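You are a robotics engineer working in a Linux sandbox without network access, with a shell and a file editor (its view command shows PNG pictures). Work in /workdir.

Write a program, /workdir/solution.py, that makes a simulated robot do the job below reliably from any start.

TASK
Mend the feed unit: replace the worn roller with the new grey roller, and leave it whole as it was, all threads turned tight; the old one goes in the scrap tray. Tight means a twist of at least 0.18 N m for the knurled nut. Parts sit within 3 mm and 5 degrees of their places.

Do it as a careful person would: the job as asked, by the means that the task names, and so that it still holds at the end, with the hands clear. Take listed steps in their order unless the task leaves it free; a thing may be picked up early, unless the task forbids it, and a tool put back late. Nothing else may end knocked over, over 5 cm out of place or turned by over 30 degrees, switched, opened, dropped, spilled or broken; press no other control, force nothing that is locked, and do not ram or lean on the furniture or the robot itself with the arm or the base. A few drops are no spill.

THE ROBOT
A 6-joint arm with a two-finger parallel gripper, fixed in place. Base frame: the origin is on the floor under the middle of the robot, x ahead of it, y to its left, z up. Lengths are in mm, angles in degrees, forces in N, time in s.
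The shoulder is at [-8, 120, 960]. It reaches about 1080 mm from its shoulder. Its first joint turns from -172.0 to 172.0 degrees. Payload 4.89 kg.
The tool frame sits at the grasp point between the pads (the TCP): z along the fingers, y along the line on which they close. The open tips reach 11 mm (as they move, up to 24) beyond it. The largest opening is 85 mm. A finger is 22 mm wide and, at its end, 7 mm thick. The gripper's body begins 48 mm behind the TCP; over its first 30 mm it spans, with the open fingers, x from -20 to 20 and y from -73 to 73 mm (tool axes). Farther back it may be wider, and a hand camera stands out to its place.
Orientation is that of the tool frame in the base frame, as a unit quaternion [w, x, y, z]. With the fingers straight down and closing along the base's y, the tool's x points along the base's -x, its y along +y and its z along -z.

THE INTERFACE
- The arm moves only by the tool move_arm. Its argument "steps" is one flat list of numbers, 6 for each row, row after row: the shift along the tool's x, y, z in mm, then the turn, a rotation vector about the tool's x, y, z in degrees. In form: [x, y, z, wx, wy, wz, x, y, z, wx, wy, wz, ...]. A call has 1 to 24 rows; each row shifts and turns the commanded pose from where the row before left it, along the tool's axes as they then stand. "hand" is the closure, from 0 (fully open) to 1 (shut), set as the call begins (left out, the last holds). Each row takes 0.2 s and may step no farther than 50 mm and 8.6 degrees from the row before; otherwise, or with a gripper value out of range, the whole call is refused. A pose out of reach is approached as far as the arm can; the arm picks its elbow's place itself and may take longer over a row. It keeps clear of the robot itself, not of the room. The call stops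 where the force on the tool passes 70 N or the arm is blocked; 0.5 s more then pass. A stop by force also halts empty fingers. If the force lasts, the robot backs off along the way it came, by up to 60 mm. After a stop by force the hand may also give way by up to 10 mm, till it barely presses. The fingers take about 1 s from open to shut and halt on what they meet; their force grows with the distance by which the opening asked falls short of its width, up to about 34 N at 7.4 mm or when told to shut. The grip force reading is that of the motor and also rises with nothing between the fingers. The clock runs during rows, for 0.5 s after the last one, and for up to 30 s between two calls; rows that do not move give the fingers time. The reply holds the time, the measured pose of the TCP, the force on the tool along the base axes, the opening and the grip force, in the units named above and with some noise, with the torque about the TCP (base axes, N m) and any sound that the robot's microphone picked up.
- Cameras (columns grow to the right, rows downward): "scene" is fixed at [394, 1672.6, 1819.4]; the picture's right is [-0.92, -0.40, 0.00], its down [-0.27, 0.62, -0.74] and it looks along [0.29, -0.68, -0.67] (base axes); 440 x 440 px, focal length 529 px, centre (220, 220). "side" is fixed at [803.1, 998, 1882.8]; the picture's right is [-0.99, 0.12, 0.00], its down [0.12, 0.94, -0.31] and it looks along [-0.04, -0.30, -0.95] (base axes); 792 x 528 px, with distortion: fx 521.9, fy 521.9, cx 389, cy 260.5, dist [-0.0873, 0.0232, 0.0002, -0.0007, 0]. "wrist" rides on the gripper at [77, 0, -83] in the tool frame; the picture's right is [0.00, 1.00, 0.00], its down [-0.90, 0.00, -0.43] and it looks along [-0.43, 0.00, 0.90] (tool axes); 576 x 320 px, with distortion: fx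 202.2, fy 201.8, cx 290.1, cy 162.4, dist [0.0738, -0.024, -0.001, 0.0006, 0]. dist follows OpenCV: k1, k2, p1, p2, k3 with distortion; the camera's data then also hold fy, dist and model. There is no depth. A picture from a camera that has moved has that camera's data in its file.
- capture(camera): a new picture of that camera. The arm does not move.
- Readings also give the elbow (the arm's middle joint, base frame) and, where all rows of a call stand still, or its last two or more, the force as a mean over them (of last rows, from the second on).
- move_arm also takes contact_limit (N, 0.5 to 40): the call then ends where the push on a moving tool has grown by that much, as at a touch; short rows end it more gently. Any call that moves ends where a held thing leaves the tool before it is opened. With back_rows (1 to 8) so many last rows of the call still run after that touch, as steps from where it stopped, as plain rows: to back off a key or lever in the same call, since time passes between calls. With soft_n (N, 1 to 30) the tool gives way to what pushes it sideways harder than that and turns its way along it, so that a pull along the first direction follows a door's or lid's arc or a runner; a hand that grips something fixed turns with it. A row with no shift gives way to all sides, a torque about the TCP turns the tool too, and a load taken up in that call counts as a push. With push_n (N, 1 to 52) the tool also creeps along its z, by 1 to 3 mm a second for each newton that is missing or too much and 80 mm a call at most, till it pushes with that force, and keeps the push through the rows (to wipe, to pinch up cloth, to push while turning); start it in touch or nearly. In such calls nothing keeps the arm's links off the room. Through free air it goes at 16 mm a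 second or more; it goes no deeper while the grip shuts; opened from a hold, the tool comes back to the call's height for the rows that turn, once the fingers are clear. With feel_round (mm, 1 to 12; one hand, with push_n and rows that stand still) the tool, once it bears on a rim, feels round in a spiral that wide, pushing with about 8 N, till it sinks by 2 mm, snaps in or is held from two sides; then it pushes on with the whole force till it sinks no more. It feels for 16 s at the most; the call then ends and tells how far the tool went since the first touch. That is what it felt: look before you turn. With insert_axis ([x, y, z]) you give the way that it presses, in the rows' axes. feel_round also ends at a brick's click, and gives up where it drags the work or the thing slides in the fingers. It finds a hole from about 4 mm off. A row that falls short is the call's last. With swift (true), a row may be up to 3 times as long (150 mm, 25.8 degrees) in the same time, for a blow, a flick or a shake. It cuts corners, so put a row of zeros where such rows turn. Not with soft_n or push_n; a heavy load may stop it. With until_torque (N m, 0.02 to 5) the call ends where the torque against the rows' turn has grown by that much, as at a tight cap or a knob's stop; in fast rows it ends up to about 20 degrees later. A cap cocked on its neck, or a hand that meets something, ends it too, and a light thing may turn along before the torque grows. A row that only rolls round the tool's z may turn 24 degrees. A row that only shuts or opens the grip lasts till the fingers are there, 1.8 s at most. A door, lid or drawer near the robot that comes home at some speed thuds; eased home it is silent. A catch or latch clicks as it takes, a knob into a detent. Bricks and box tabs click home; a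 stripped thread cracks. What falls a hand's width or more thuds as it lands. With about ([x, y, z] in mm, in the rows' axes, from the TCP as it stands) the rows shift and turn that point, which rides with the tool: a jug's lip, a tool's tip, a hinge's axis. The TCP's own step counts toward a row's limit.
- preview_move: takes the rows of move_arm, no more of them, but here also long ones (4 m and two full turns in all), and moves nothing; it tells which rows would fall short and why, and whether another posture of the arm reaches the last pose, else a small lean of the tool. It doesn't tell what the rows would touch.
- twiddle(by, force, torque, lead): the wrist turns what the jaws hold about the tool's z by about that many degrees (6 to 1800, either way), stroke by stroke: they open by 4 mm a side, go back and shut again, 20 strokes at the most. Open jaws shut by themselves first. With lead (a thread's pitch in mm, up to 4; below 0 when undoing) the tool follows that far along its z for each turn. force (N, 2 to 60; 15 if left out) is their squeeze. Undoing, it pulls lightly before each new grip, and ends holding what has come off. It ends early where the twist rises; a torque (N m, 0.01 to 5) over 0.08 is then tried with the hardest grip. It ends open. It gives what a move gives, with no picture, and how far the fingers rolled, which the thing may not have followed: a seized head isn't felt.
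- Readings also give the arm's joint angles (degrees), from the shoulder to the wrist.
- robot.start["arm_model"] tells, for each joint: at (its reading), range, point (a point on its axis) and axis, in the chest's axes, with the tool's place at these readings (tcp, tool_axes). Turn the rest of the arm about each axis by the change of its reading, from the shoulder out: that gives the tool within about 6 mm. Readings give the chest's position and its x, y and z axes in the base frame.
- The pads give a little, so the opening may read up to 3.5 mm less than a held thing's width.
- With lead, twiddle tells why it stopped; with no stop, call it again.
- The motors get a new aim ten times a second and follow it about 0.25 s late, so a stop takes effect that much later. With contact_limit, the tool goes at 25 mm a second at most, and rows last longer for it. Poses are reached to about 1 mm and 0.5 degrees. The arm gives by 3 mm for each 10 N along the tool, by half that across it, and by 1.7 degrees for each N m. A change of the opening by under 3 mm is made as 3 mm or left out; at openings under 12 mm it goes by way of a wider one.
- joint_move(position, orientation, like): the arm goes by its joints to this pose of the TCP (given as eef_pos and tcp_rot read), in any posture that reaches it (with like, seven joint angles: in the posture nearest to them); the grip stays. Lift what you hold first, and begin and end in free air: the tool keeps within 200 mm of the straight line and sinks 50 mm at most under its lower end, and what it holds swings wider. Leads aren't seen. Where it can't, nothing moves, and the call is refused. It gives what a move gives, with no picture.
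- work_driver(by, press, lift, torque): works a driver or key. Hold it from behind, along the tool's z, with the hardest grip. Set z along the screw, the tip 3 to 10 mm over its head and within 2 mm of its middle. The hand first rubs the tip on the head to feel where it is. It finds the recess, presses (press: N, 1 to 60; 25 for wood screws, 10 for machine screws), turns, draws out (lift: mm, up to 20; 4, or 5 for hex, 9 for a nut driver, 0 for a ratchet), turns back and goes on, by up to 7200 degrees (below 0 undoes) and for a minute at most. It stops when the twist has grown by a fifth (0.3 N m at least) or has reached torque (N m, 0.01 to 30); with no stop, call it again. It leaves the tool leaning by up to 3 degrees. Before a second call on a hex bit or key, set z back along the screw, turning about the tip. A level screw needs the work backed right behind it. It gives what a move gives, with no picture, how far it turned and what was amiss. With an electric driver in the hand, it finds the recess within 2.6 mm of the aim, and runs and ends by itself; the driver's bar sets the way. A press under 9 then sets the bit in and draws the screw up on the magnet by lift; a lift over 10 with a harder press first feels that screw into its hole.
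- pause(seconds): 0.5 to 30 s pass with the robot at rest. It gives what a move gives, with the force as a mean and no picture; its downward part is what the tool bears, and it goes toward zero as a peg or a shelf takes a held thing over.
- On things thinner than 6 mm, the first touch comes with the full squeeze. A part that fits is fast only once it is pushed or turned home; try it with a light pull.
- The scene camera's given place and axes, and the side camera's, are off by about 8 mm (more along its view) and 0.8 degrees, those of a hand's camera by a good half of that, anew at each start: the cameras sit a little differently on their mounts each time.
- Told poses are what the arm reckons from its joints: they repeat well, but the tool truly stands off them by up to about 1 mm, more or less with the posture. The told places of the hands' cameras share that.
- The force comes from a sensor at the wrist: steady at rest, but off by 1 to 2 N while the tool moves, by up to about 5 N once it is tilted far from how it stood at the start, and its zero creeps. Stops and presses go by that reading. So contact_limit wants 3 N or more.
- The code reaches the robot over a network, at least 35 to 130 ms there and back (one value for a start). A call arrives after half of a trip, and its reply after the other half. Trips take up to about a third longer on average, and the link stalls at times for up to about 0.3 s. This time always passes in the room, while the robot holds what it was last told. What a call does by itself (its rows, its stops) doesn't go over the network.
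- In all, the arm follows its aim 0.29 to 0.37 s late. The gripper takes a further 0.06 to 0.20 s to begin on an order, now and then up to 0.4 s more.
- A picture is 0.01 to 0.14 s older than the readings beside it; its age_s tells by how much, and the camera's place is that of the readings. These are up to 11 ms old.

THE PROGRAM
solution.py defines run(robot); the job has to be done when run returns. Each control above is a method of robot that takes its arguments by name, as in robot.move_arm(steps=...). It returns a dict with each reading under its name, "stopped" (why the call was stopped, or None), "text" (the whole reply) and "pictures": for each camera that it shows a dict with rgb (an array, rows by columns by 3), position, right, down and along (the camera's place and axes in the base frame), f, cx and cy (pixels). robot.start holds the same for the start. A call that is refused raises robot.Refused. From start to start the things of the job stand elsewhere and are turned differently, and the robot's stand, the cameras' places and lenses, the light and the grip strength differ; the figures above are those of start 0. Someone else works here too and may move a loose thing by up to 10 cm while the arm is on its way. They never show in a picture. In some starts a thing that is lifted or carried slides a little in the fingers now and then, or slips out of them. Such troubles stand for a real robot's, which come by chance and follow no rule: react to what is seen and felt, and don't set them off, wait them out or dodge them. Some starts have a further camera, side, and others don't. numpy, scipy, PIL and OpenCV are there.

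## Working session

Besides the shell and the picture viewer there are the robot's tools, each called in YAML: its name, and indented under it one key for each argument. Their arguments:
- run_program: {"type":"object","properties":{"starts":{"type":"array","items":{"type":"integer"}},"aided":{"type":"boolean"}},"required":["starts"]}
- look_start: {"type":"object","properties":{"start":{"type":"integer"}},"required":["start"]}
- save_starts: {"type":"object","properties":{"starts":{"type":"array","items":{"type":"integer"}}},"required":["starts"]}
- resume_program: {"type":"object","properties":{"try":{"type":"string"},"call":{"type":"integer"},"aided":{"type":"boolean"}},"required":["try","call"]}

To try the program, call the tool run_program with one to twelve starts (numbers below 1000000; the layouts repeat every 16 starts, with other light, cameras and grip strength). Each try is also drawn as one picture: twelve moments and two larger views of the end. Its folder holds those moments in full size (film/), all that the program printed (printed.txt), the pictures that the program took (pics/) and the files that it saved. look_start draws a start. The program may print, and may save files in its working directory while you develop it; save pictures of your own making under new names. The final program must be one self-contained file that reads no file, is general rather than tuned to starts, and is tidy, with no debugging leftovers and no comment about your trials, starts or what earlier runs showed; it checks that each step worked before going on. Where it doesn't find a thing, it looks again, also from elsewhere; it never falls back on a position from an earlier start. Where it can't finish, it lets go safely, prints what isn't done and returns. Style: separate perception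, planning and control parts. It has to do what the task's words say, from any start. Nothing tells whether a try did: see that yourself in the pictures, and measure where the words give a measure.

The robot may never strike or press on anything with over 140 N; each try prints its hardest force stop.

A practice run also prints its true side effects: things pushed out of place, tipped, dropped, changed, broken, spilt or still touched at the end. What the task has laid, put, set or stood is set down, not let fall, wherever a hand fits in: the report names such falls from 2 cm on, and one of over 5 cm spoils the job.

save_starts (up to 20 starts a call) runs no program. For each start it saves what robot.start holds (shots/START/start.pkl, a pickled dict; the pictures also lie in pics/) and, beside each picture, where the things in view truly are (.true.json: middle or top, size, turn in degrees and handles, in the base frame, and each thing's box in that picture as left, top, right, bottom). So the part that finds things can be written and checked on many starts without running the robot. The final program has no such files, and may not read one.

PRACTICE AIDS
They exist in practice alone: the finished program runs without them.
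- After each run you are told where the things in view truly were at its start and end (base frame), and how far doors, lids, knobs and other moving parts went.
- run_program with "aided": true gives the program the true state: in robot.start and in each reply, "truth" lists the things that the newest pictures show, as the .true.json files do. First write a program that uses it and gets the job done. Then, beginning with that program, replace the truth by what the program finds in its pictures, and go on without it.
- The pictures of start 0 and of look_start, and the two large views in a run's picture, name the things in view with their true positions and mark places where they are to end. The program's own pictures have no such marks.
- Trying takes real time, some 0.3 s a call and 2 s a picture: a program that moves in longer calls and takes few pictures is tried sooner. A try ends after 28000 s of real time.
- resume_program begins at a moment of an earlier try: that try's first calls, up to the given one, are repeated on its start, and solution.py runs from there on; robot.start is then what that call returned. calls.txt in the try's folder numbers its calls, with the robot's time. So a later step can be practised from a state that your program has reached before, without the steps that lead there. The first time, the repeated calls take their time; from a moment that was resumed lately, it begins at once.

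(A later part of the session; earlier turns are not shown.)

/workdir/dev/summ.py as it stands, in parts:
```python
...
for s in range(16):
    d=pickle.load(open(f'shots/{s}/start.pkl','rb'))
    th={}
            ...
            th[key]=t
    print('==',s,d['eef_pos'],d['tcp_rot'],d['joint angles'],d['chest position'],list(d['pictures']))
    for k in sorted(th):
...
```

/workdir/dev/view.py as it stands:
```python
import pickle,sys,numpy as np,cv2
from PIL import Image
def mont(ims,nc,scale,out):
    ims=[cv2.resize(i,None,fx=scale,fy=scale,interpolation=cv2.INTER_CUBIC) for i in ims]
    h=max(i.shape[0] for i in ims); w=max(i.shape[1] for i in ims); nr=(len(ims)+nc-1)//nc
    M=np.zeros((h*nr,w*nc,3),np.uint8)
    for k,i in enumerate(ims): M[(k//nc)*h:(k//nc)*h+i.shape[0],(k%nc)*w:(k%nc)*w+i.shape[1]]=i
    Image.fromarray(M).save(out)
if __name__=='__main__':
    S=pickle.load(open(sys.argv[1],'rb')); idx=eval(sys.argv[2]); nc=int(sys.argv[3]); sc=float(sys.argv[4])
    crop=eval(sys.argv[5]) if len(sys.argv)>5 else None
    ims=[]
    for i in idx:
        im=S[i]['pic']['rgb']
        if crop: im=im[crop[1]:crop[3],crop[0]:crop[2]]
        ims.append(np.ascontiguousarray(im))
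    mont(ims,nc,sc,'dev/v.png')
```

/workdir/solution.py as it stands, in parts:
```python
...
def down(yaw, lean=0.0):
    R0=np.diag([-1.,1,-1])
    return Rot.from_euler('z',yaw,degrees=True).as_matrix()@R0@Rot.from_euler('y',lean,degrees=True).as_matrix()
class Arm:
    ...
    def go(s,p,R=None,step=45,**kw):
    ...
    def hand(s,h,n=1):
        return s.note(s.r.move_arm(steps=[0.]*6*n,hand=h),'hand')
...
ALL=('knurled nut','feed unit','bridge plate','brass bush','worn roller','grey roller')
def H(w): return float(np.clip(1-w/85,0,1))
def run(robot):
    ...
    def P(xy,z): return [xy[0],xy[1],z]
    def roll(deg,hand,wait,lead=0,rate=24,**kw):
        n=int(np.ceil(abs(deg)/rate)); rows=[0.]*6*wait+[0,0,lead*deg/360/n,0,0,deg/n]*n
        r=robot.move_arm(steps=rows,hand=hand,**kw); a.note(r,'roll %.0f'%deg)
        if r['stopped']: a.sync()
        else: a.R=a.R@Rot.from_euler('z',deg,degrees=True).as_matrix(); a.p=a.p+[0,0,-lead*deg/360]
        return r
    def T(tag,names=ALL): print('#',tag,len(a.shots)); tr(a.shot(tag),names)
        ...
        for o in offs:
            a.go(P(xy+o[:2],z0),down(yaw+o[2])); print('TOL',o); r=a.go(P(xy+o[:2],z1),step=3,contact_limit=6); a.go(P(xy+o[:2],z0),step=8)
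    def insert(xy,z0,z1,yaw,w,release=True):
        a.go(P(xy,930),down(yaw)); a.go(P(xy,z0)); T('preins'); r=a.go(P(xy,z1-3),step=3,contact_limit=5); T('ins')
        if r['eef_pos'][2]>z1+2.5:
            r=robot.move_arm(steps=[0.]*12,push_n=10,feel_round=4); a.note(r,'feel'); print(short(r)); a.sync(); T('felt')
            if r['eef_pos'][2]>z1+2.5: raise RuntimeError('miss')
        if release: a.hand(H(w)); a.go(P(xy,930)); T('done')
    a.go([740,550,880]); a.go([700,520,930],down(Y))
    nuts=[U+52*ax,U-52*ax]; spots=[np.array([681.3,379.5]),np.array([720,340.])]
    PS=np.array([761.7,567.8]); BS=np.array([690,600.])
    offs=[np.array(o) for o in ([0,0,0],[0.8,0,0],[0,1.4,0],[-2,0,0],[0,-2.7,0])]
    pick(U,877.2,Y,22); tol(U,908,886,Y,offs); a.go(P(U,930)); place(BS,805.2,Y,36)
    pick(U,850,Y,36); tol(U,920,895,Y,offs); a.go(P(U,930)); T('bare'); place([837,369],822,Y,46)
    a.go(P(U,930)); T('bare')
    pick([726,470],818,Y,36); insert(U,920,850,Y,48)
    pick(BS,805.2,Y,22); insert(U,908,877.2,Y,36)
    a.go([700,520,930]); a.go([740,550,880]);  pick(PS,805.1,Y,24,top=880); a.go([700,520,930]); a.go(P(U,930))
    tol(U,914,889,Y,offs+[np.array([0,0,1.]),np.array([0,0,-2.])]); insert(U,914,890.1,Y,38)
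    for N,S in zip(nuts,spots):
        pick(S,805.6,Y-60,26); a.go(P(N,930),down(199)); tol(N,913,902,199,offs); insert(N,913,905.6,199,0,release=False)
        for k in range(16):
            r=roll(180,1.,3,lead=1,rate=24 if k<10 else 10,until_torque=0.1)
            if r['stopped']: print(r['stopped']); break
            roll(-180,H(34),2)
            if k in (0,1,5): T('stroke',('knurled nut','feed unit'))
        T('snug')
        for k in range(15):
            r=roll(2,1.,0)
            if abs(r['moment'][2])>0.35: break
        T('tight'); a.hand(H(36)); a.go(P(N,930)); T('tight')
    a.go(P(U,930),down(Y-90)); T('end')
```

resume_program:
  try: "006_start0"
  call: 104
  aided: true

```text
start 0: the program crashed; ended at 388 s after 145 calls; force stops 0; side effects: fu bridge is still touched; picture: runs/007_start0/film.png
truly, at the start (base frame, mm): feed unit middle [581.0, 523.0, 831.0], turned -49.0 degrees; drive gear middle [581.0, 523.0, 807.0], turned -49.0 degrees; grey roller middle [726.0, 470.0, 800.0], turned 150.0 degrees; brass bush middle [581.0, 523.0, 858.0], turned -49.0 degrees; bridge plate middle [581.0, 523.0, 869.0], turned -49.0 degrees; knurled nut middle [547.0, 563.0, 881.0], turned -49.0 degrees; knurled nut middle [615.0, 484.0, 881.0], turned -49.0 degrees; worn roller middle [581.0, 523.0, 832.0], turned -49.0 degrees; scrap top [837.0, 369.0, 784.0], turned -60.0 degrees; feed unit leaflet middle [359.0, 768.0, 913.0], turned -47.0 degrees; scrap tray middle [837.0, 369.0, 794.0], turned -60.0 degrees
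truly, at the end (base frame, mm): feed unit middle [581.0, 523.0, 831.0], turned -49.0 degrees; drive gear middle [581.0, 523.0, 807.0], turned -49.0 degrees; grey roller middle [581.0, 524.0, 832.0], turned 149.0 degrees; bridge plate middle [581.0, 523.0, 870.0], turned -49.0 degrees; knurled nut middle [720.0, 340.0, 787.0], turned -2.0 degrees; knurled nut middle [681.0, 379.0, 787.0], turned -2.0 degrees; worn roller middle [838.0, 370.0, 804.0], turned -55.0 degrees; scrap top [837.0, 369.0, 784.0], turned -60.0 degrees; tan leather offcut middle [675.0, 788.0, 781.0], turned -15.0 degrees; scrap tray middle [837.0, 369.0, 794.0], turned -60.0 degrees; feed unit leaflet middle [359.0, 768.0, 913.0], turned -47.0 degrees; chestnut leather offcut middle [884.0, 601.0, 781.0], turned -95.0 degrees; chestnut trial strip middle [590.0, 838.0, 781.0], turned -49.0 degrees; wide knurled knob middle [820.0, 752.0, 813.0], turned to 0.0 degrees (shut -180.0, open 180.0); spindle feed knob middle [857.0, 709.0, 808.0], turned to 0.0 degrees (shut -180.0, open 180.0); brown leather middle [749.0, 848.0, 879.0], turned to 0.6 degrees (shut 0.0, open 80.0)
truly, parts that move: skiver switch turns from 9 (shut) to -9 (open) degrees: 9 at the start, 9 to 9 on the way, 9 at the end; wide knurled knob turns from -180 (shut) to 180 (open) degrees: 0 at the start, 0 to 0 on the way, 0 at the end; spindle feed knob turns from -180 (shut) to 180 (open) degrees: 0 at the start, 0 to 0 on the way, 0 at the end; small knurled knob turns from -180 (shut) to 180 (open) degrees: 0 at the start, 0 to 0 on the way, 0 at the end; speed dial turns from -45 (shut) to 45 (open) degrees: -45 at the start, -45 to -45 on the way, -45 at the end; brown leather turns from 0 (shut) to 80 (open) degrees: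 -0 at the start, -0 to -0 on the way, -0 at the end; brown leather turns from 0 (shut) to 80 (open) degrees: 0.6 at the start, 0.6 to 0.6 on the way, 0.6 at the end; brown leather turns from 0 (shut) to 80 (open) degrees: -0 at the start, -0 to 0.6 on the way, 0.6 at the end
1, 0.909, -0.416, 0.0] F [-1.1, 0.5, -1.9] M [-0.08, -0.12, -0.01] open 23.9 33.9 stop None []
# preins 25
   T [('feed un', [581.0, 523.0, 831.0], -49.0, 0), ('grey ro', [581.0, 524.0, 832.0], 149.0, 0), ('bridge ', [582.0, 521.0, 890.0], -49.0, 0), ('knurled', [720.0, 340.0, 787.0], -2.0, 0), ('knurled', [681.0, 379.0, 787.0], -2.0, 0), ('worn ro', [838.0, 370.0, 804.0], -55.0, 0)]
go [580.8 523.3 887.1] t 384.7 pos [580.6, 523.0, 909.5] rot [-0.001, 0.909, -0.416, -0.001] F [-1.2, 0.6, -2.4] M [0.01, -0.05, 0.0] open 23.9 33.6 stop stopped in row 4: the force on the tool changed by as much as was asked; the commanded pose now lies on the row's line, as far along as the tool got []
# ins 26
   T [('feed un', [581.0, 523.0, 831.0], -49.0, 0), ('grey ro', [581.0, 524.0, 832.0], 149.0, 0), ('bridge ', [582.0, 522.0, 886.0], -49.0, 0), ('knurled', [720.0, 340.0, 787.0], -2.0, 0), ('knurled', [681.0, 379.0, 787.0], -2.0, 0), ('worn ro', [838.0, 370.0, 804.0], -55.0, 0)]
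feel t 388.1 pos [580.0, 524.2, 893.6] rot [-0.002, 0.909, -0.416, 0.001] F [-1.2, 0.3, 2.2] M [-0.22, -0.22, -0.06] open 23.9 34.1 stop stopped in row 2: it sank and bears again, or is held from two sides; the commanded pose is now the measured one []
mean force: [-2.63, 1.62, 3.2] | joint angles: [34.8, 38.7, 0.0, 74.8, 113.7, 89.9, -96.1] | joints allow a turn about the tool's z of: [270.0, -80.0] | the tool went since the first touch: [-0.8, 0.0, -8.6] | stopped in row 2: it sank and bears again, or is held from two sides; the commanded pose is now the measured one
# felt 27
   T [('feed un', [581.0, 523.0, 831.0], -49.0, 0), ('grey ro', [581.0, 524.0, 832.0], 149.0, 0), ('bridge ', [581.0, 523.0, 869.0], -49.0, 0), ('knurled', [720.0, 340.0, 787.0], -2.0, 0), ('knurled', [681.0, 379.0, 787.0], -2.0, 0), ('worn ro', [838.0, 370.0, 804.0], -55.0, 0)]
Traceback (most recent call last):
  File "solution.py", line 86, in run
    tol(U,914,889,Y,offs+[np.array([0,0,1.]),np.array([0,0,-2.])]); insert(U,914,890.1,Y,38)
                                                                    ~~~~~~^^^^^^^^^^^^^^^^^^
  File "solution.py", line 74, in insert
    if r['eef_pos'][2]>z1+2.5: raise RuntimeError('miss')
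                               ^^^^^^^^^^^^^^^^^^^^^^^^^^
RuntimeError: miss
```

```bash
cd /workdir; sed -E 's/rot \[[^]]*\] //; s/the force on the tool changed by as much as was asked.*//' runs/007*/printed.txt | grep -A1 -E "^TOL|^# (ins|felt)" | grep -v '^--' | sed -E "s/'//g" | cut -c1-250
```

```text
TOL [0 0 0]
go [580.8 523.3 886. ] t 237.6 pos [581.0, 523.3, 885.5] F [-1.2, 0.2, -0.7] M [-0.02, -0.17, -0.01] open 22.1 33.2 stop None []
TOL [0.8 0.  0. ]
go [581.6 523.3 886. ] t 242.2 pos [581.5, 523.0, 884.9] F [-0.6, 0.0, 0.0] M [0.0, -0.07, 0.01] open 22.1 34.2 stop None []
TOL [0.  1.4 0. ]
go [580.8 524.7 886. ] t 246.7 pos [581.0, 523.4, 884.4] F [-0.9, -2.5, 1.0] M [-0.09, -0.18, -0.01] open 22.1 33.9 stop None []
TOL [-2  0  0]
go [578.8 523.3 886. ] t 250.6 pos [578.9, 523.3, 900.8] F [-0.1, 0.4, 0.9] M [-0.05, -0.04, 0.02] open 22.1 33.3 stop stopped in row 5: 
TOL [ 0.  -2.7  0. ]
go [580.8 520.6 886. ] t 254.1 pos [581.3, 520.2, 900.7] F [-0.6, 1.1, 0.7] M [-0.13, -0.13, 0.0] open 22.1 33.8 stop stopped in row 6: 
TOL [0 0 0]
go [580.8 523.3 895. ] t 275.4 pos [581.4, 523.4, 894.9] F [-1.5, -0.2, -1.0] M [0.02, -0.2, -0.03] open 36.1 33.6 stop None []
TOL [0.8 0.  0. ]
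go [581.6 523.3 895. ] t 280.4 pos [581.6, 523.0, 893.9] F [-0.9, -0.2, -1.1] M [0.02, -0.11, 0.01] open 36.1 34.1 stop None []
TOL [0.  1.4 0. ]
go [580.8 524.7 895. ] t 285.4 pos [581.2, 523.3, 894.3] F [-1.2, -3.6, 0.4] M [-0.01, -0.14, -0.01] open 36.1 33.8 stop None []
TOL [-2  0  0]
go [578.8 523.3 895. ] t 290.4 pos [580.5, 523.1, 894.1] F [3.0, -0.9, 0.4] M [0.02, -0.23, -0.03] open 36.1 33.7 stop None []
TOL [ 0.  -2.7  0. ]
go [580.8 520.6 895. ] t 294.4 pos [581.4, 520.3, 913.5] F [-0.4, -0.1, 1.2] M [0.02, -0.07, 0.01] open 36.1 33.5 stop stopped in row 5: 
# ins 14
   T [(feed un, [581.0, 523.0, 831.0], -49.0, 0), (grey ro, [581.0, 524.0, 832.0], 149.0, 0), (brass b, [690.0, 601.0, 786.0], -49.0, 0), (bridge , [763.0, 568.0, 784.0], -52.0, 0), (knurled, [720.0, 340.0, 787.0], -2.0, 0), (knurled, [681.0, 379.0, 
# ins 20
   T [(feed un, [581.0, 523.0, 831.0], -49.0, 0), (grey ro, [581.0, 524.0, 832.0], 149.0, 0), (brass b, [581.0, 524.0, 858.0], -61.0, 0), (bridge , [763.0, 568.0, 784.0], -52.0, 0), (knurled, [720.0, 340.0, 787.0], -2.0, 0), (knurled, [681.0, 379.0, 
TOL [0 0 0]
go [580.8 523.3 889. ] t 357.9 pos [581.4, 522.4, 910.8] F [-1.0, 0.4, 1.1] M [0.0, -0.09, -0.01] open 23.9 33.5 stop stopped in row 4: 
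TOL [0.8 0.  0. ]
go [581.6 523.3 889. ] t 361.1 pos [582.3, 523.1, 910.6] F [-0.3, 0.6, 0.2] M [-0.17, -0.13, -0.01] open 23.9 33.5 stop stopped in row 4: 
TOL [0.  1.4 0. ]
go [580.8 524.7 889. ] t 365.5 pos [580.5, 524.3, 893.6] F [-1.1, 1.7, -1.7] M [-0.13, -0.08, 0.0] open 23.9 34.2 stop stopped in row 9: 
TOL [-2  0  0]
go [578.8 523.3 889. ] t 369.8 pos [579.7, 523.8, 901.8] F [-0.5, -0.3, -2.3] M [0.04, -0.04, -0.01] open 23.9 33.9 stop stopped in row 7: 
TOL [ 0.  -2.7  0. ]
go [580.8 520.6 889. ] t 373.2 pos [581.5, 520.0, 910.6] F [-0.8, 0.0, 0.6] M [-0.06, -0.11, 0.01] open 23.9 33.9 stop stopped in row 4: 
TOL [0. 0. 1.]
go [580.8 523.3 889. ] t 377.0 pos [580.6, 523.6, 902.2] F [-1.4, 2.3, -1.0] M [0.03, 0.08, 0.0] open 23.9 33.3 stop stopped in row 7: 
TOL [ 0.  0. -2.]
go [580.8 523.3 889. ] t 380.5 pos [581.2, 522.3, 910.7] F [0.3, -0.3, -0.2] M [0.1, 0.04, -0.01] open 23.9 34.1 stop stopped in row 5: 
# ins 26
   T [(feed un, [581.0, 523.0, 831.0], -49.0, 0), (grey ro, [581.0, 524.0, 832.0], 149.0, 0), (bridge , [582.0, 522.0, 886.0], -49.0, 0), (knurled, [720.0, 340.0, 787.0], -2.0, 0), (knurled, [681.0, 379.0, 787.0], -2.0, 0), (worn ro, [838.0, 370.0, 8
# felt 27
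   T [(feed un, [581.0, 523.0, 831.0], -49.0, 0), (grey ro, [581.0, 524.0, 832.0], 149.0, 0), (bridge , [581.0, 523.0, 869.0], -49.0, 0), (knurled, [720.0, 340.0, 787.0], -2.0, 0), (knurled, [681.0, 379.0, 787.0], -2.0, 0), (worn ro, [838.0, 370.0, 8
```

```bash
cd /workdir; sed -E 's/rot \[[^]]*\] //; s/the force on the tool changed by as much as was asked.*//' runs/007*/printed.txt | grep -A14 -E "^# prepick 22" | sed -E "s/'//g; s/\.0//g" | cut -c1-220; python3 dev/view.py runs/007_start0/shots.pkl "[0,1,3,4,5,7,9,10,11,13,16,17,19,21,22,23,24,25]" 6 1.9 "(210,90,370,290)"
```

```text
# prepick 22
   T [(feed un, [581, 523, 831], -49, 0), (grey ro, [581, 524, 832], 149, 0), (bridge , [763, 568, 784], -52, 0), (knurled, [720, 340, 787], -2, 0), (knurled, [681, 379, 787], -2, 0), (worn ro, [838, 370, 804], -55, 0)]
go [761.7 567.8 805.1] t 348.8 pos [761.9, 568.5, 805.4] F [-0.6, 0.4, 0] M [-07, -09, -01] open 36.3 0 stop None []
hand t 350.4 pos [761.9, 568.5, 805.5] F [-1, 0.3, 1.1] M [0, -0.17, -05] open 23.9 33.9 stop None []
# picked 23
   T [(feed un, [581, 523, 831], -49, 0), (grey ro, [581, 524, 832], 149, 0), (bridge , [763, 567, 784], -49, 0), (knurled, [720, 340, 787], -2, 0), (knurled, [681, 379, 787], -2, 0), (worn ro, [838, 370, 804], -55, 0)]
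go [761.7 567.8 835.1] t 352 pos [761.9, 568.6, 834.8] F [-0.1, 0.3, -2.6] M [-07, -02, -02] open 23.9 34.2 stop None []
go [761.7 567.8 880. ] t 352.9 pos [762.1, 568.2, 880] F [0.1, 0.3, -2.5] M [-08, 05, -03] open 23.9 33.7 stop None []
# lifted 24
   T [(feed un, [581, 523, 831], -49, 0), (grey ro, [581, 524, 832], 149, 0), (brass b, [581, 524, 858], -62, 0), (bridge , [763, 567, 856], -49, 0), (knurled, [720, 340, 787], -2, 0), (knurled, [681, 379, 787], -2, 0), 
go [700. 520. 930.] t 354.3 pos [700.1, 520.1, 930.1] F [-0.3, 0.4, -2.7] M [-06, -01, -02] open 23.9 33.4 stop None []
go [580.8 523.3 930. ] t 355.6 pos [581.1, 522.6, 929.7] F [-0.6, -0.6, -2.9] M [07, -06, -03] open 23.9 33.9 stop None []
go [580.8 523.3 914. ] t 356.6 pos [581.3, 522.5, 913.9] F [-0.5, 0.1, -2] M [0, -07, 0] open 23.9 33.8 stop None []
TOL [0 0 0]
go [580.8 523.3 889. ] t 357.9 pos [581.4, 522.4, 910.8] F [-1, 0.4, 1.1] M [0, -09, -01] open 23.9 33.5 stop stopped in row 4: 
```

View /workdir/dev/v.png

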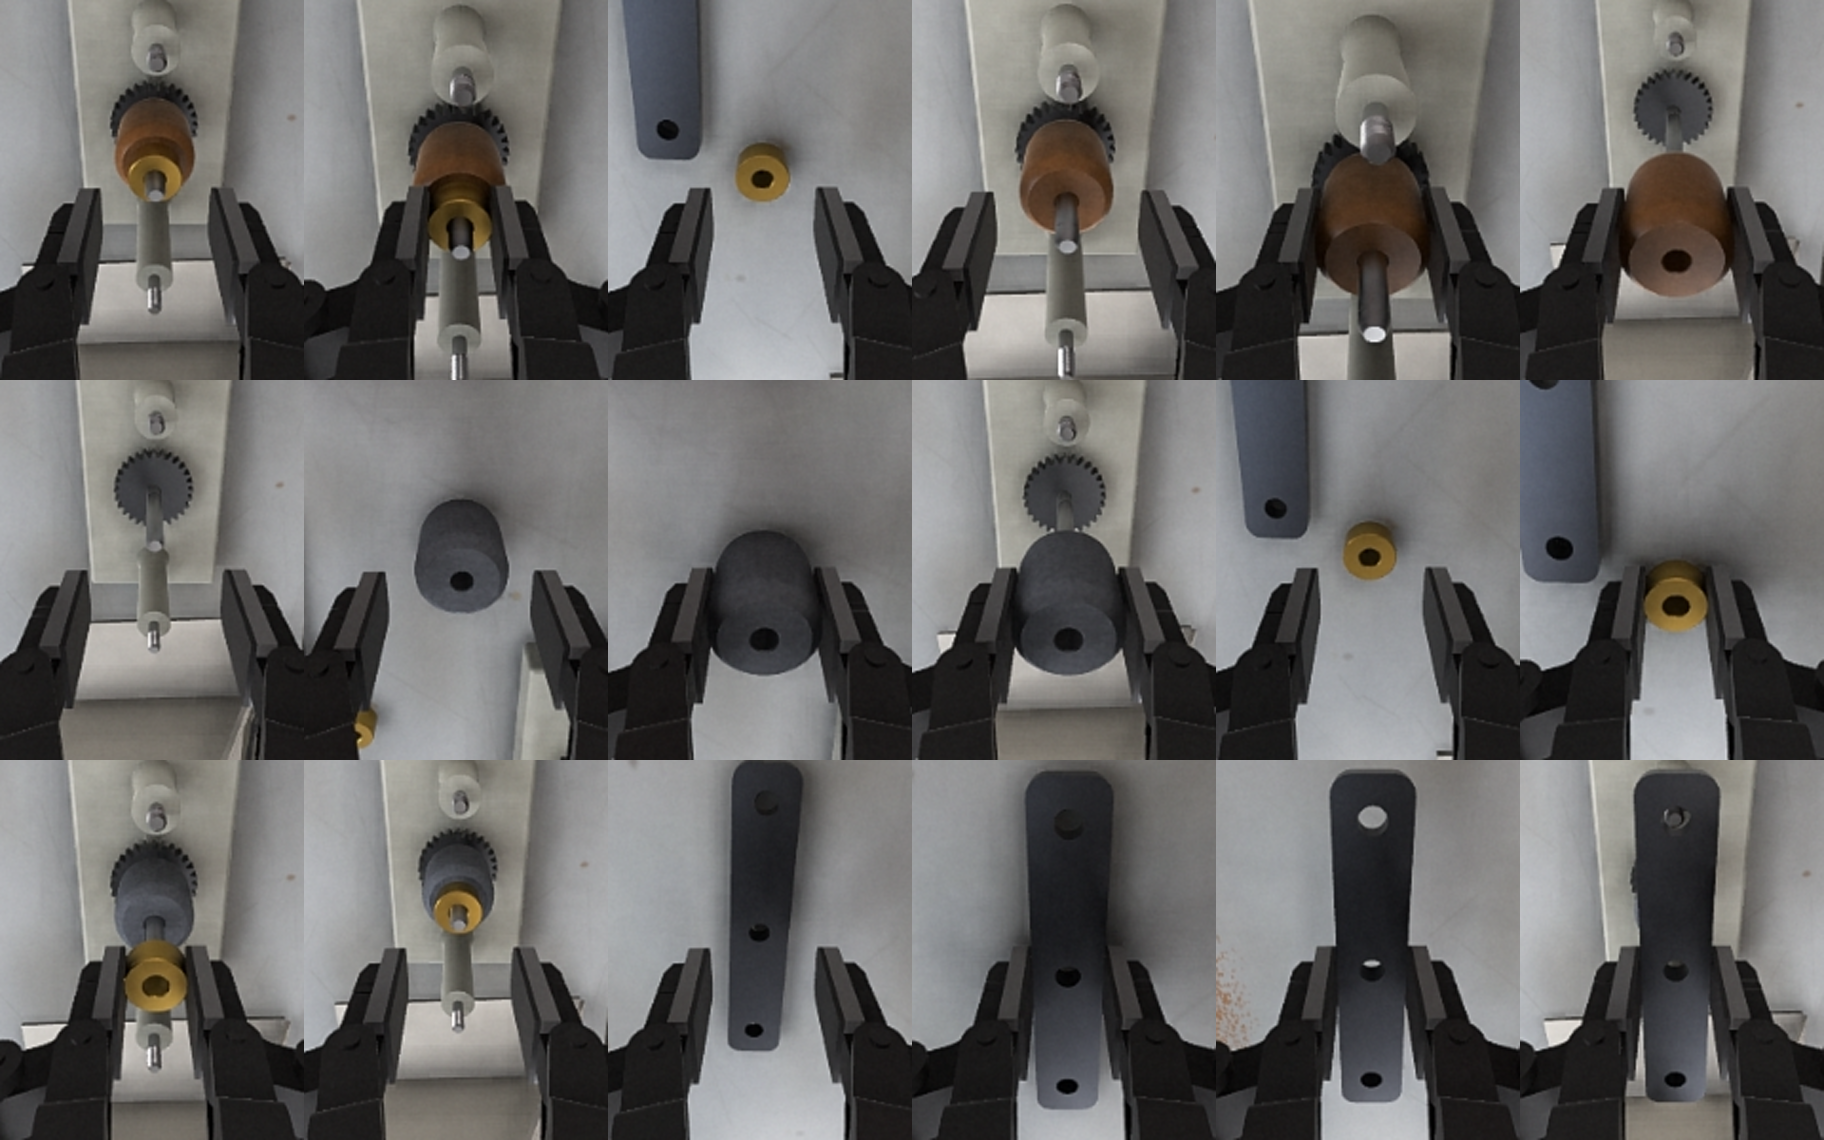

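```bash
cd /workdir; tail -3 runs/007_start0/calls.txt; python3 - <<'E'
s=open('solution.py').read()
i=s.index("    a.go([740,550,880]); a.go([700,520,930],down(Y))"); j=s.index("    for N,S in zip(nuts,spots):")
s=s[:i]+"""    nuts=[U+52*ax,U-52*ax]; spots=[np.array([681.3,379.5]),np.array([720,340.])]
    offs=[np.array(o) for o in ([0,0,0],[0.8,0,0],[0,1.4,0],[-2,0,0],[0,-2.7,0])]
    a.hand(H(38)); a.go(P(U,930),down(Y)); T('plateon')
"""+s[j:]
s=s.replace("            roll(-180,H(34),2)\n","""            roll(-180,H(34),2)
            e=np.array(P(N,905.6-0.5*(k+1)))-a.last['eef_pos']; print('err',e)
""")
s=s.replace("if abs(r['moment'][2])>0.35: break","if abs(r['moment'][2])>0.45: break").replace("for k in range(15):\n            r=roll(2,1.,0)","for k in range(25):\n            r=roll(2,1.,0)")
s=s.replace("zip(nuts,spots):\n        pick","zip(nuts[:1],spots):\n        pick")
s=s.replace("def H(w)","def H(w)")
open('solution.py','w').write(s)
E
```

```text
247 384.8 s capture
248 388.1 s move_arm
249 388.2 s capture
```

resume_program:
  try: "007_start0"
  call: 249
  aided: true

```text
start 0: the program ran to its end; ended at 524 s after 87 calls; force stops 0; side effects: none; picture: runs/008_start0/film.png
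truly, at the start (base frame, mm): feed unit middle [581.0, 523.0, 831.0], turned -49.0 degrees; drive gear middle [581.0, 523.0, 807.0], turned -49.0 degrees; grey roller middle [726.0, 470.0, 800.0], turned 150.0 degrees; brass bush middle [581.0, 523.0, 858.0], turned -49.0 degrees; bridge plate middle [581.0, 523.0, 869.0], turned -49.0 degrees; knurled nut middle [547.0, 563.0, 881.0], turned -49.0 degrees; knurled nut middle [615.0, 484.0, 881.0], turned -49.0 degrees; worn roller middle [581.0, 523.0, 832.0], turned -49.0 degrees; scrap top [837.0, 369.0, 784.0], turned -60.0 degrees; feed unit leaflet middle [359.0, 768.0, 913.0], turned -47.0 degrees; scrap tray middle [837.0, 369.0, 794.0], turned -60.0 degrees
truly, at the end (base frame, mm): feed unit middle [581.0, 523.0, 831.0], turned -49.0 degrees; drive gear middle [581.0, 523.0, 807.0], turned -50.0 degrees; grey roller middle [581.0, 523.0, 832.0], turned 150.0 degrees; brass bush middle [581.0, 523.0, 858.0], turned -61.0 degrees; bridge plate middle [580.0, 523.0, 869.0], turned -50.0 degrees; knurled nut middle [720.0, 340.0, 787.0], turned -2.0 degrees; knurled nut middle [614.0, 484.0, 882.0], turned 75.0 degrees; worn roller middle [838.0, 370.0, 804.0], turned -49.0 degrees; scrap top [837.0, 369.0, 784.0], turned -60.0 degrees; tan leather offcut middle [675.0, 788.0, 781.0], turned -15.0 degrees; scrap tray middle [837.0, 369.0, 794.0], turned -60.0 degrees; feed unit leaflet middle [359.0, 768.0, 913.0], turned -47.0 degrees; chestnut leather offcut middle [884.0, 601.0, 781.0], turned -95.0 degrees; chestnut trial strip middle [590.0, 838.0, 781.0], turned -49.0 degrees; wide knurled knob middle [820.0, 752.0, 813.0], turned to 0.0 degrees (shut -180.0, open 180.0); spindle feed knob middle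 [857.0, 709.0, 808.0], turned to 0.0 degrees (shut -180.0, open 180.0)
truly, parts that move: spindle feed knob turns from -180 (shut) to 180 (open) degrees: 0 at the start, 0 to 0 on the way, 0 at the end; wide knurled knob turns from -180 (shut) to 180 (open) degrees: 0 at the start, 0 to 0 on the way, 0 at the end; skiver switch turns from 9 (shut) to -9 (open) degrees: 9 at the start, 9 to 9 on the way, 9 at the end; speed dial turns from -45 (shut) to 45 (open) degrees: -45 at the start, -45 to -45 on the way, -45 at the end; brown leather turns from 0 (shut) to 80 (open) degrees: 0.6 at the start, 0.6 to 0.6 on the way, 0.6 at the end; roller tilt knob turns from -180 (shut) to 180 (open) degrees: 0 at the start, 0 to 0 on the way, 0 at the end; burnishing wheel turns from 0 (shut) to 360 (open) degrees: 0 at the start, 0 to 0 on the way, 0 at the end; burnisher switch turns from 9 (shut) to -9 (open) degrees: 9 at the start, 9 to 9 on the way, 9 at the end
 24.8 33.6 stop None []
roll 2 t 513.6 pos [613.8, 483.8, 897.7] rot [-0.001, 0.158, 0.987, 0.002] F [-0.1, -0.1, 0.4] M [0.01, -0.02, 0.09] open 24.8 33.7 stop None []
roll 2 t 514.5 pos [613.8, 483.8, 897.7] rot [-0.001, 0.175, 0.985, 0.002] F [-0.3, -0.1, 0.4] M [-0.01, -0.05, 0.09] open 24.8 33.9 stop None []
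roll 2 t 515.4 pos [613.8, 483.8, 897.7] rot [-0.002, 0.192, 0.981, 0.002] F [-0.2, 0.1, 0.3] M [0.0, -0.03, 0.09] open 24.8 33.7 stop None []
roll 2 t 516.4 pos [613.8, 483.8, 897.7] rot [-0.001, 0.21, 0.978, 0.002] F [0.1, 0.8, 0.9] M [-0.15, 0.04, 0.04] open 24.8 33.7 stop None []
roll 2 t 517.3 pos [613.8, 483.8, 897.7] rot [-0.001, 0.227, 0.974, 0.002] F [-0.4, 0.7, 0.2] M [-0.09, -0.07, 0.02] open 24.8 33.8 stop None []
roll 2 t 518.2 pos [613.8, 483.8, 897.7] rot [-0.001, 0.243, 0.97, 0.002] F [-0.9, 0.5, 0.5] M [-0.11, -0.15, 0.08] open 24.8 33.6 stop None []
roll 2 t 519.4 pos [613.8, 483.9, 897.7] rot [-0.001, 0.26, 0.966, 0.002] F [-0.8, 0.3, 0.1] M [-0.08, -0.14, 0.1] open 24.8 33.8 stop None []
# tight 10
   T [('feed un', [581.0, 523.0, 831.0], -49.0, 0), ('grey ro', [581.0, 523.0, 832.0], 150.0, 0), ('brass b', [581.0, 523.0, 858.0], -61.0, 0), ('bridge ', [580.0, 523.0, 869.0], -50.0, 0), ('knurled', [720.0, 340.0, 787.0], -2.0, 0), ('knurled', [614.0, 484.0, 882.0], 75.0, 0), ('worn ro', [838.0, 370.0, 804.0], -49.0, 0)]
hand t 520.7 pos [613.8, 483.9, 897.6] rot [-0.001, 0.26, 0.965, 0.002] F [-1.2, 0.3, 0.1] M [-0.08, -0.15, 0.0] open 36.1 0.1 stop None []
go [614.8 483.9 930. ] t 521.7 pos [614.5, 484.1, 929.8] rot [-0.001, 0.26, 0.965, 0.002] F [-1.1, 0.5, -0.8] M [-0.1, -0.14, 0.0] open 36.1 0.1 stop None []
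# tight 11
   T [('feed un', [581.0, 523.0, 831.0], -49.0, 0), ('grey ro', [581.0, 523.0, 832.0], 150.0, 0), ('brass b', [581.0, 523.0, 858.0], -61.0, 0), ('bridge ', [580.0, 523.0, 869.0], -50.0, 0), ('knurled', [720.0, 340.0, 787.0], -2.0, 0), ('knurled', [614.0, 484.0, 882.0], 75.0, 0), ('worn ro', [838.0, 370.0, 804.0], -49.0, 0)]
go [580.8 523.3 930. ] t 524.3 pos [580.9, 523.4, 930.3] rot [-0.001, -0.35, 0.937, 0.001] F [-0.5, 0.3, 0.1] M [-0.06, -0.07, -0.02] open 36.1 0.0 stop None []
# end 12
   T [('feed un', [581.0, 523.0, 831.0], -49.0, 0), ('grey ro', [581.0, 523.0, 832.0], 150.0, 0), ('brass b', [581.0, 523.0, 858.0], -61.0, 0), ('bridge ', [580.0, 523.0, 869.0], -50.0, 0), ('knurled', [720.0, 340.0, 787.0], -2.0, 0), ('knurled', [614.0, 484.0, 882.0], 75.0, 0), ('worn ro', [838.0, 370.0, 804.0], -49.0, 0)]
```

```bash
cd /workdir; sed -E 's/rot \[[^]]*\] //; s/the force on the tool changed by as much as was asked.*//' runs/008*/printed.txt | sed -E "s/'//g; s/\.0([],])/\1/g; s/\((grey|worn|brass)[^)]*\), //g" | cut -c1-200 | sed -n '14,200p'
```

```text
go [681.3 379.5 930. ] t 403.6 pos [681.3, 380, 929.7] F [-0.1, 0.7, -0.8] M [-0.15, 0, -0.01] open 25.3 33.6 stop None []
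# lifted 3
   T [(feed un, [581, 523, 831], -49, 0), (bridge , [581, 524, 869], -49, 0), (knurled, [720, 340, 787], -2, 0), (knurled, [681, 380, 911], -2, 1), (worn ro, [838, 370, 804], -49, 0)]
go [614.8 483.9 930. ] t 407.5 pos [614.3, 484.3, 929.9] F [-0.2, 0.1, -0.8] M [-0.02, -0.01, -0.03] open 25.3 34.2 stop None []
go [614.8 483.9 913. ] t 408.5 pos [614.7, 484, 912.9] F [-0.5, -0.4, -0.2] M [0.05, -0.07, 0] open 25.3 33.7 stop None []
TOL [0 0 0]
go [614.8 483.9 902. ] t 410.2 pos [614.6, 484, 905] F [-1.3, 0.1, 1.1] M [-0.02, -0.16, -0.02] open 25.3 34.0 stop stopped in row 4: 
go [614.8 483.9 913. ] t 411.1 pos [614.7, 484.1, 913.1] F [-0.5, 0.5, -1.9] M [-0.06, -0.06, -0.03] open 25.3 33.3 stop None []
go [615.6 483.9 913. ] t 412.0 pos [615.5, 484.5, 912.9] F [-0.8, 0.6, -1.6] M [-0.09, -0.1, -0.01] open 25.3 34.0 stop None []
TOL [0.8 0.  0. ]
go [615.6 483.9 902. ] t 413.6 pos [615, 484, 905.2] F [-1.3, -0.5, -0.1] M [0.02, -0.14, -0.02] open 25.3 33.7 stop stopped in row 4: 
go [615.6 483.9 913. ] t 414.5 pos [615.3, 484.2, 913.3] F [-0.7, 0.8, -0.5] M [-0.13, -0.08, -0.02] open 25.3 33.7 stop None []
go [614.8 485.3 913. ] t 415.4 pos [614.6, 485.8, 912.7] F [-0.2, 0.5, -1] M [-0.09, 0.01, -0.01] open 25.3 33.7 stop None []
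TOL [0.  1.4 0. ]
go [614.8 485.3 902. ] t 417.0 pos [614.7, 485.8, 907.2] F [-0.2, 0.5, -0.2] M [-0.08, -0.08, -0.03] open 25.3 33.9 stop stopped in row 4: 
go [614.8 485.3 913. ] t 417.9 pos [614.6, 485.9, 912.4] F [-0.7, -0.3, -0.4] M [0.02, -0.08, -0.03] open 25.3 34.2 stop None []
go [612.8 483.9 913. ] t 418.9 pos [613.1, 484.2, 912.9] F [-0.4, 0.6, -1.1] M [-0.09, -0.03, -0.03] open 25.3 33.9 stop None []
TOL [-2  0  0]
go [612.8 483.9 902. ] t 420.4 pos [613.1, 484.1, 907.2] F [-0.6, 0.2, 1.1] M [-0.04, -0.12, -0.01] open 25.3 34.1 stop stopped in row 4: 
go [612.8 483.9 913. ] t 421.3 pos [612.7, 484, 912.6] F [-0.5, 0.3, -0.2] M [-0.06, -0.09, 0] open 25.3 33.7 stop None []
go [614.8 481.2 913. ] t 422.2 pos [615.2, 481.7, 912.7] F [-1.2, 0.8, -0.5] M [-0.13, -0.17, -0.01] open 25.3 34.1 stop None []
TOL [ 0.  -2.7  0. ]
go [614.8 481.2 902. ] t 423.8 pos [615, 481.7, 907.2] F [-0.1, -0.3, 1.4] M [0.07, -0.05, 0] open 25.3 34.0 stop stopped in row 4: 
go [614.8 481.2 913. ] t 424.7 pos [614.8, 481.6, 913.2] F [0, 0.2, -1.1] M [-0.06, -0.01, 0.01] open 25.3 33.4 stop None []
go [614.8 483.9 930. ] t 425.7 pos [615, 484.1, 930.1] F [-1, 0.2, -1.4] M [-0.05, -0.12, 0] open 25.3 33.9 stop None []
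go [614.8 483.9 913. ] t 426.6 pos [614.8, 484, 912.8] F [-0.2, 0.1, -0.3] M [-0.01, 0.01, -0.01] open 25.3 33.7 stop None []
# preins 4
   T [(feed un, [581, 523, 831], -49, 0), (bridge , [580, 523, 869], -49, 0), (knurled, [720, 340, 787], -2, 0), (knurled, [614, 484, 895], 125, 0), (worn ro, [838, 370, 804], -49, 0)]
go [614.8 483.9 902.6] t 428.2 pos [615, 483.7, 904.7] F [-0.4, 0.1, 0.9] M [-0.05, -0.07, -0.01] open 25.3 34.0 stop stopped in row 4: 
# ins 5
   T [(feed un, [581, 523, 831], -50, 0), (bridge , [580, 523, 869], -49, 0), (knurled, [720, 340, 787], -2, 0), (knurled, [614, 483, 887], 125, 0), (worn ro, [838, 370, 804], -49, 0)]
roll 180 t 431.6 pos [614.1, 483.7, 904.7] F [-3.6, -3.3, 1.3] M [-0.11, -0.18, 0.01] open 25.3 34.1 stop None []
roll -180 t 435.2 pos [614.9, 483.9, 904.6] F [-0.5, 0.2, 1] M [-0.05, -0.07, 0] open 34.0 0.1 stop None []
err [-0.12212859  0.03625711  0.5       ]
# stroke 6
   T [(feed un, [581, 523, 831], -50, 0), (knurled, [720, 340, 787], -2, 0), (knurled, [614, 483, 886], -54, 0)]
roll 180 t 438.6 pos [614, 483.5, 904] F [-2.6, -5, 2.9] M [0.07, -0.04, 0.01] open 25.3 33.9 stop None []
roll -180 t 442.1 pos [614.6, 483.9, 903.4] F [-0.6, 0.3, -0.4] M [-0.06, -0.08, -0.01] open 34.0 0.1 stop None []
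err [0.17787141 0.03625711 1.2       ]
# stroke 7
   T [(feed un, [581, 523, 831], -50, 0), (knurled, [720, 340, 787], -2, 0), (knurled, [614, 484, 886], 125, 0)]
roll 180 t 445.5 pos [614, 483.6, 903] F [-2, -3.9, 0.9] M [-0.06, -0.02, 0.01] open 25.3 33.7 stop None []
roll -180 t 448.9 pos [614.9, 484.1, 902.7] F [-1.5, 0.2, -0.5] M [-0.04, -0.2, -0.03] open 34.0 0.0 stop None []
err [-0.12212859 -0.16374289  1.4       ]
roll 180 t 453.4 pos [613.5, 483.4, 902.4] F [-2.4, -4.4, 3.2] M [-0.02, 0.02, 0.01] open 25.3 33.8 stop None []
roll -180 t 456.9 pos [614.8, 484.1, 901.8] F [-0.8, 0.6, 0.2] M [-0.12, -0.12, 0] open 34.0 0.1 stop None []
err [-0.02212859 -0.16374289  1.8       ]
roll 180 t 460.3 pos [614.1, 483.5, 901.6] F [-2.4, -0.8, 0.8] M [-0.18, -0.03, 0.01] open 25.3 33.5 stop None []
roll -180 t 463.2 pos [615, 484.1, 900.9] F [-1.3, 0, 0.1] M [-0.02, -0.15, 0] open 34.0 0.0 stop None []
err [-0.22212859 -0.16374289  2.2       ]
roll 180 t 466.5 pos [613.7, 483.6, 900.6] F [-2.9, -3.5, 1.1] M [0, -0.15, 0] open 25.3 33.2 stop None []
roll -180 t 469.9 pos [615.1, 484, 900.1] F [-0.3, 0.6, -0.4] M [-0.1, -0.02, -0.02] open 34.0 0.1 stop None []
err [-0.32212859 -0.06374289  2.5       ]
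# stroke 8
   T [(feed un, [581, 523, 831], -50, 0), (knurled, [720, 340, 787], -2, 0), (knurled, [614, 484, 884], 125, 0)]
roll 180 t 474.1 pos [613.9, 483.4, 899.7] F [-1.5, -3.8, 1.4] M [-0.01, -0.06, 0] open 25.3 34.2 stop None []
roll -180 t 477.4 pos [615.2, 484.3, 899.4] F [-0.1, 0.5, -0.2] M [-0.08, 0.01, -0.01] open 34.0 0.0 stop None []
err [-0.42212859 -0.36374289  2.7       ]
roll 180 t 480.8 pos [613.6, 483.3, 899.1] F [-5.2, -5.4, 3.3] M [-0.08, -0.01, 0.01] open 25.3 33.8 stop None []
roll -180 t 484.4 pos [615.1, 484.1, 898.9] F [0, 0.6, -0.1] M [-0.09, 0, 0.01] open 34.0 0.1 stop None []
err [-0.32212859 -0.16374289  2.7       ]
roll 180 t 487.8 pos [613.7, 483.5, 898.5] F [-2.3, -3.9, 2.5] M [0.02, -0.05, 0.01] open 24.8 34.3 stop None []
roll -180 t 491.3 pos [615.1, 484.1, 898.2] F [-0.9, -0.2, -0.2] M [0.03, -0.11, -0.02] open 34.0 0.0 stop None []
err [-0.32212859 -0.16374289  2.9       ]
roll 180 t 495.8 pos [613.8, 483.5, 897.7] F [0.1, -0.4, 0.1] M [-0.03, 0, -0.02] open 24.8 33.7 stop stopped in row 11: the torque grew by the amount asked; the commanded pose is now the measured one
stopped in row 11: the torque grew by the amount asked; the commanded pose is now the measured one
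# snug 9
   T [(feed un, [581, 523, 831], -49, 0), (bridge , [580, 523, 869], -49, 0), (knurled, [720, 340, 787], -2, 0), (knurled, [614, 484, 882], 125, 0), (worn ro, [838, 370, 804], -49, 0)]
roll 2 t 496.8 pos [613.8, 483.5, 897.7] F [0, -0.1, 0] M [-0.03, -0.02, 0.11] open 24.8 34.2 stop None []
roll 2 t 497.7 pos [613.8, 483.5, 897.7] F [-0.7, 0, 0.3] M [0.02, -0.08, 0.03] open 24.8 33.6 stop None []
roll 2 t 498.7 pos [613.8, 483.5, 897.7] F [0.2, 0, 0.1] M [0.01, 0.03, 0.03] open 24.8 33.5 stop None []
roll 2 t 499.6 pos [613.7, 483.5, 897.7] F [-0.8, -0.1, 0] M [0.02, -0.12, 0.01] open 24.8 33.7 stop None []
roll 2 t 500.5 pos [613.7, 483.6, 897.7] F [-0.1, -0.3, -0.2] M [0.03, -0.03, 0.03] open 24.8 33.4 stop None []
roll 2 t 501.4 pos [613.7, 483.6, 897.7] F [-0.5, 0.5, -0.1] M [-0.08, -0.06, 0.03] open 24.8 33.3 stop None []
roll 2 t 502.4 pos [613.7, 483.6, 897.7] F [0.4, -0.3, -0.8] M [0.02, 0.02, 0.03] open 24.8 33.6 stop None []
roll 2 t 503.3 pos [613.7, 483.6, 897.7] F [-0.3, 0.2, -0.2] M [-0.04, -0.03, 0.05] open 24.8 33.4 stop None []
roll 2 t 504.2 pos [613.7, 483.6, 897.7] F [0, 0.6, -0.5] M [-0.09, -0.01, 0.06] open 24.8 34.2 stop None []
roll 2 t 505.2 pos [613.7, 483.6, 897.7] F [0.2, 0.2, -0.1] M [-0.06, 0.04, 0.06] open 24.8 34.0 stop None []
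roll 2 t 506.1 pos [613.7, 483.7, 897.7] F [-1.2, 0.6, 0.3] M [-0.09, -0.17, 0.07] open 24.8 34.4 stop None []
roll 2 t 507.0 pos [613.7, 483.7, 897.7] F [-0.6, 0.6, 0.1] M [-0.11, -0.07, 0.07] open 24.8 33.3 stop None []
roll 2 t 508.0 pos [613.7, 483.7, 897.7] F [-0.1, 0.4, -0.2] M [-0.06, -0.02, 0.07] open 24.8 33.6 stop None []
roll 2 t 508.9 pos [613.8, 483.7, 897.7] F [-0.2, 0.6, 0.4] M [-0.1, -0.04, 0.07] open 24.8 33.6 stop None []
roll 2 t 509.8 pos [613.8, 483.7, 897.7] F [0.2, 1, 0.2] M [-0.16, 0.02, 0.08] open 24.8 33.3 stop None []
roll 2 t 510.8 pos [613.8, 483.7, 897.7] F [0.1, 0.9, 0.3] M [-0.15, 0.02, 0.09] open 24.8 34.1 stop None []
roll 2 t 511.7 pos [613.8, 483.8, 897.7] F [0.2, 1.2, 0.2] M [-0.17, 0.03, 0.08] open 24.8 33.3 stop None []
roll 2 t 512.6 pos [613.8, 483.8, 897.7] F [-0.6, 0.1, 0.5] M [-0.03, -0.08, 0.09] open 24.8 33.6 stop None []
roll 2 t 513.6 pos [613.8, 483.8, 897.7] F [-0.1, -0.1, 0.4] M [0.01, -0.02, 0.09] open 24.8 33.7 stop None []
roll 2 t 514.5 pos [613.8, 483.8, 897.7] F [-0.3, -0.1, 0.4] M [-0.01, -0.05, 0.09] open 24.8 33.9 stop None []
roll 2 t 515.4 pos [613.8, 483.8, 897.7] F [-0.2, 0.1, 0.3] M [0, -0.03, 0.09] open 24.8 33.7 stop None []
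roll 2 t 516.4 pos [613.8, 483.8, 897.7] F [0.1, 0.8, 0.9] M [-0.15, 0.04, 0.04] open 24.8 33.7 stop None []
roll 2 t 517.3 pos [613.8, 483.8, 897.7] F [-0.4, 0.7, 0.2] M [-0.09, -0.07, 0.02] open 24.8 33.8 stop None []
roll 2 t 518.2 pos [613.8, 483.8, 897.7] F [-0.9, 0.5, 0.5] M [-0.11, -0.15, 0.08] open 24.8 33.6 stop None []
roll 2 t 519.4 pos [613.8, 483.9, 897.7] F [-0.8, 0.3, 0.1] M [-0.08, -0.14, 0.1] open 24.8 33.8 stop None []
# tight 10
   T [(feed un, [581, 523, 831], -49, 0), (bridge , [580, 523, 869], -50, 0), (knurled, [720, 340, 787], -2, 0), (knurled, [614, 484, 882], 75, 0), (worn ro, [838, 370, 804], -49, 0)]
hand t 520.7 pos [613.8, 483.9, 897.6] F [-1.2, 0.3, 0.1] M [-0.08, -0.15, 0] open 36.1 0.1 stop None []
go [614.8 483.9 930. ] t 521.7 pos [614.5, 484.1, 929.8] F [-1.1, 0.5, -0.8] M [-0.1, -0.14, 0] open 36.1 0.1 stop None []
# tight 11
   T [(feed un, [581, 523, 831], -49, 0), (bridge , [580, 523, 869], -50, 0), (knurled, [720, 340, 787], -2, 0), (knurled, [614, 484, 882], 75, 0), (worn ro, [838, 370, 804], -49, 0)]
go [580.8 523.3 930. ] t 524.3 pos [580.9, 523.4, 930.3] F [-0.5, 0.3, 0.1] M [-0.06, -0.07, -0.02] open 36.1 0.0 stop None []
# end 12
   T [(feed un, [581, 523, 831], -49, 0), (bridge , [580, 523, 869], -50, 0), (knurled, [720, 340, 787], -2, 0), (knurled, [614, 484, 882], 75, 0), (worn ro, [838, 370, 804], -49, 0)]
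```

```bash
cd /workdir; python3 - <<'E'
import pickle,numpy as np,cv2,sys
sys.path.insert(0,'dev')
from view import mont
def proj(c,P):
    d=P-c['position']; x=d@c['right']/(d@c['along']); y=d@c['down']/(d@c['along'])
    if 'dist' in c:
        k=c['dist']; r=x*x+y*y; s=1+k[0]*r+k[1]*r*r; x,y=x*s,y*s
    return np.array([c['cx']+c['f']*x,c['cy']+c['f']*y])
ims=[]
for s in range(16):
    d=pickle.load(open(f'shots/{s}/start.pkl','rb'))
    for cam in ('scene','side'):
        c=d['pictures'][cam]; T=np.array(d['eef_pos']); C=T+[0,0,90]
        dist=(C-c['position'])@c['along']
        if dist<0: continue
        u=proj(c,C); h,w=c['rgb'].shape[:2]
        if not(15<u[0]<w-15 and 15<u[1]<h-15): continue
        r=170*c['f']/dist
        if r<80: continue
        k=440/(2*r); M=np.array([[k,0,220-k*u[0]],[0,k,220-k*u[1]]])
        im=cv2.warpAffine(c['rgb'],M,(440,440),flags=cv2.INTER_CUBIC)
        im=(255*(im/255.)**0.6).astype(np.uint8)
        for off,col in (([0,0,0],(255,0,0)),([-77,0,83],(0,255,0)),([-110,0,83],(255,255,0)),([-110,0,120],(255,255,0)),([0,73,60],(0,255,255)),([0,-73,60],(0,255,255)),([0,0,142],(255,0,255)),([0,0,242],(255,0,255))):
            q=M@np.r_[proj(c,T+off),1]; cv2.circle(im,tuple(int(v) for v in q),3,col,-1)
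        cv2.putText(im,f'{s} {cam} {dist:.0f}',(5,20),0,0.6,(255,255,0),2); ims.append(im)
print(len(ims)); mont(ims[:8],4,1,'dev/v.png')
E
```

```text
10
```

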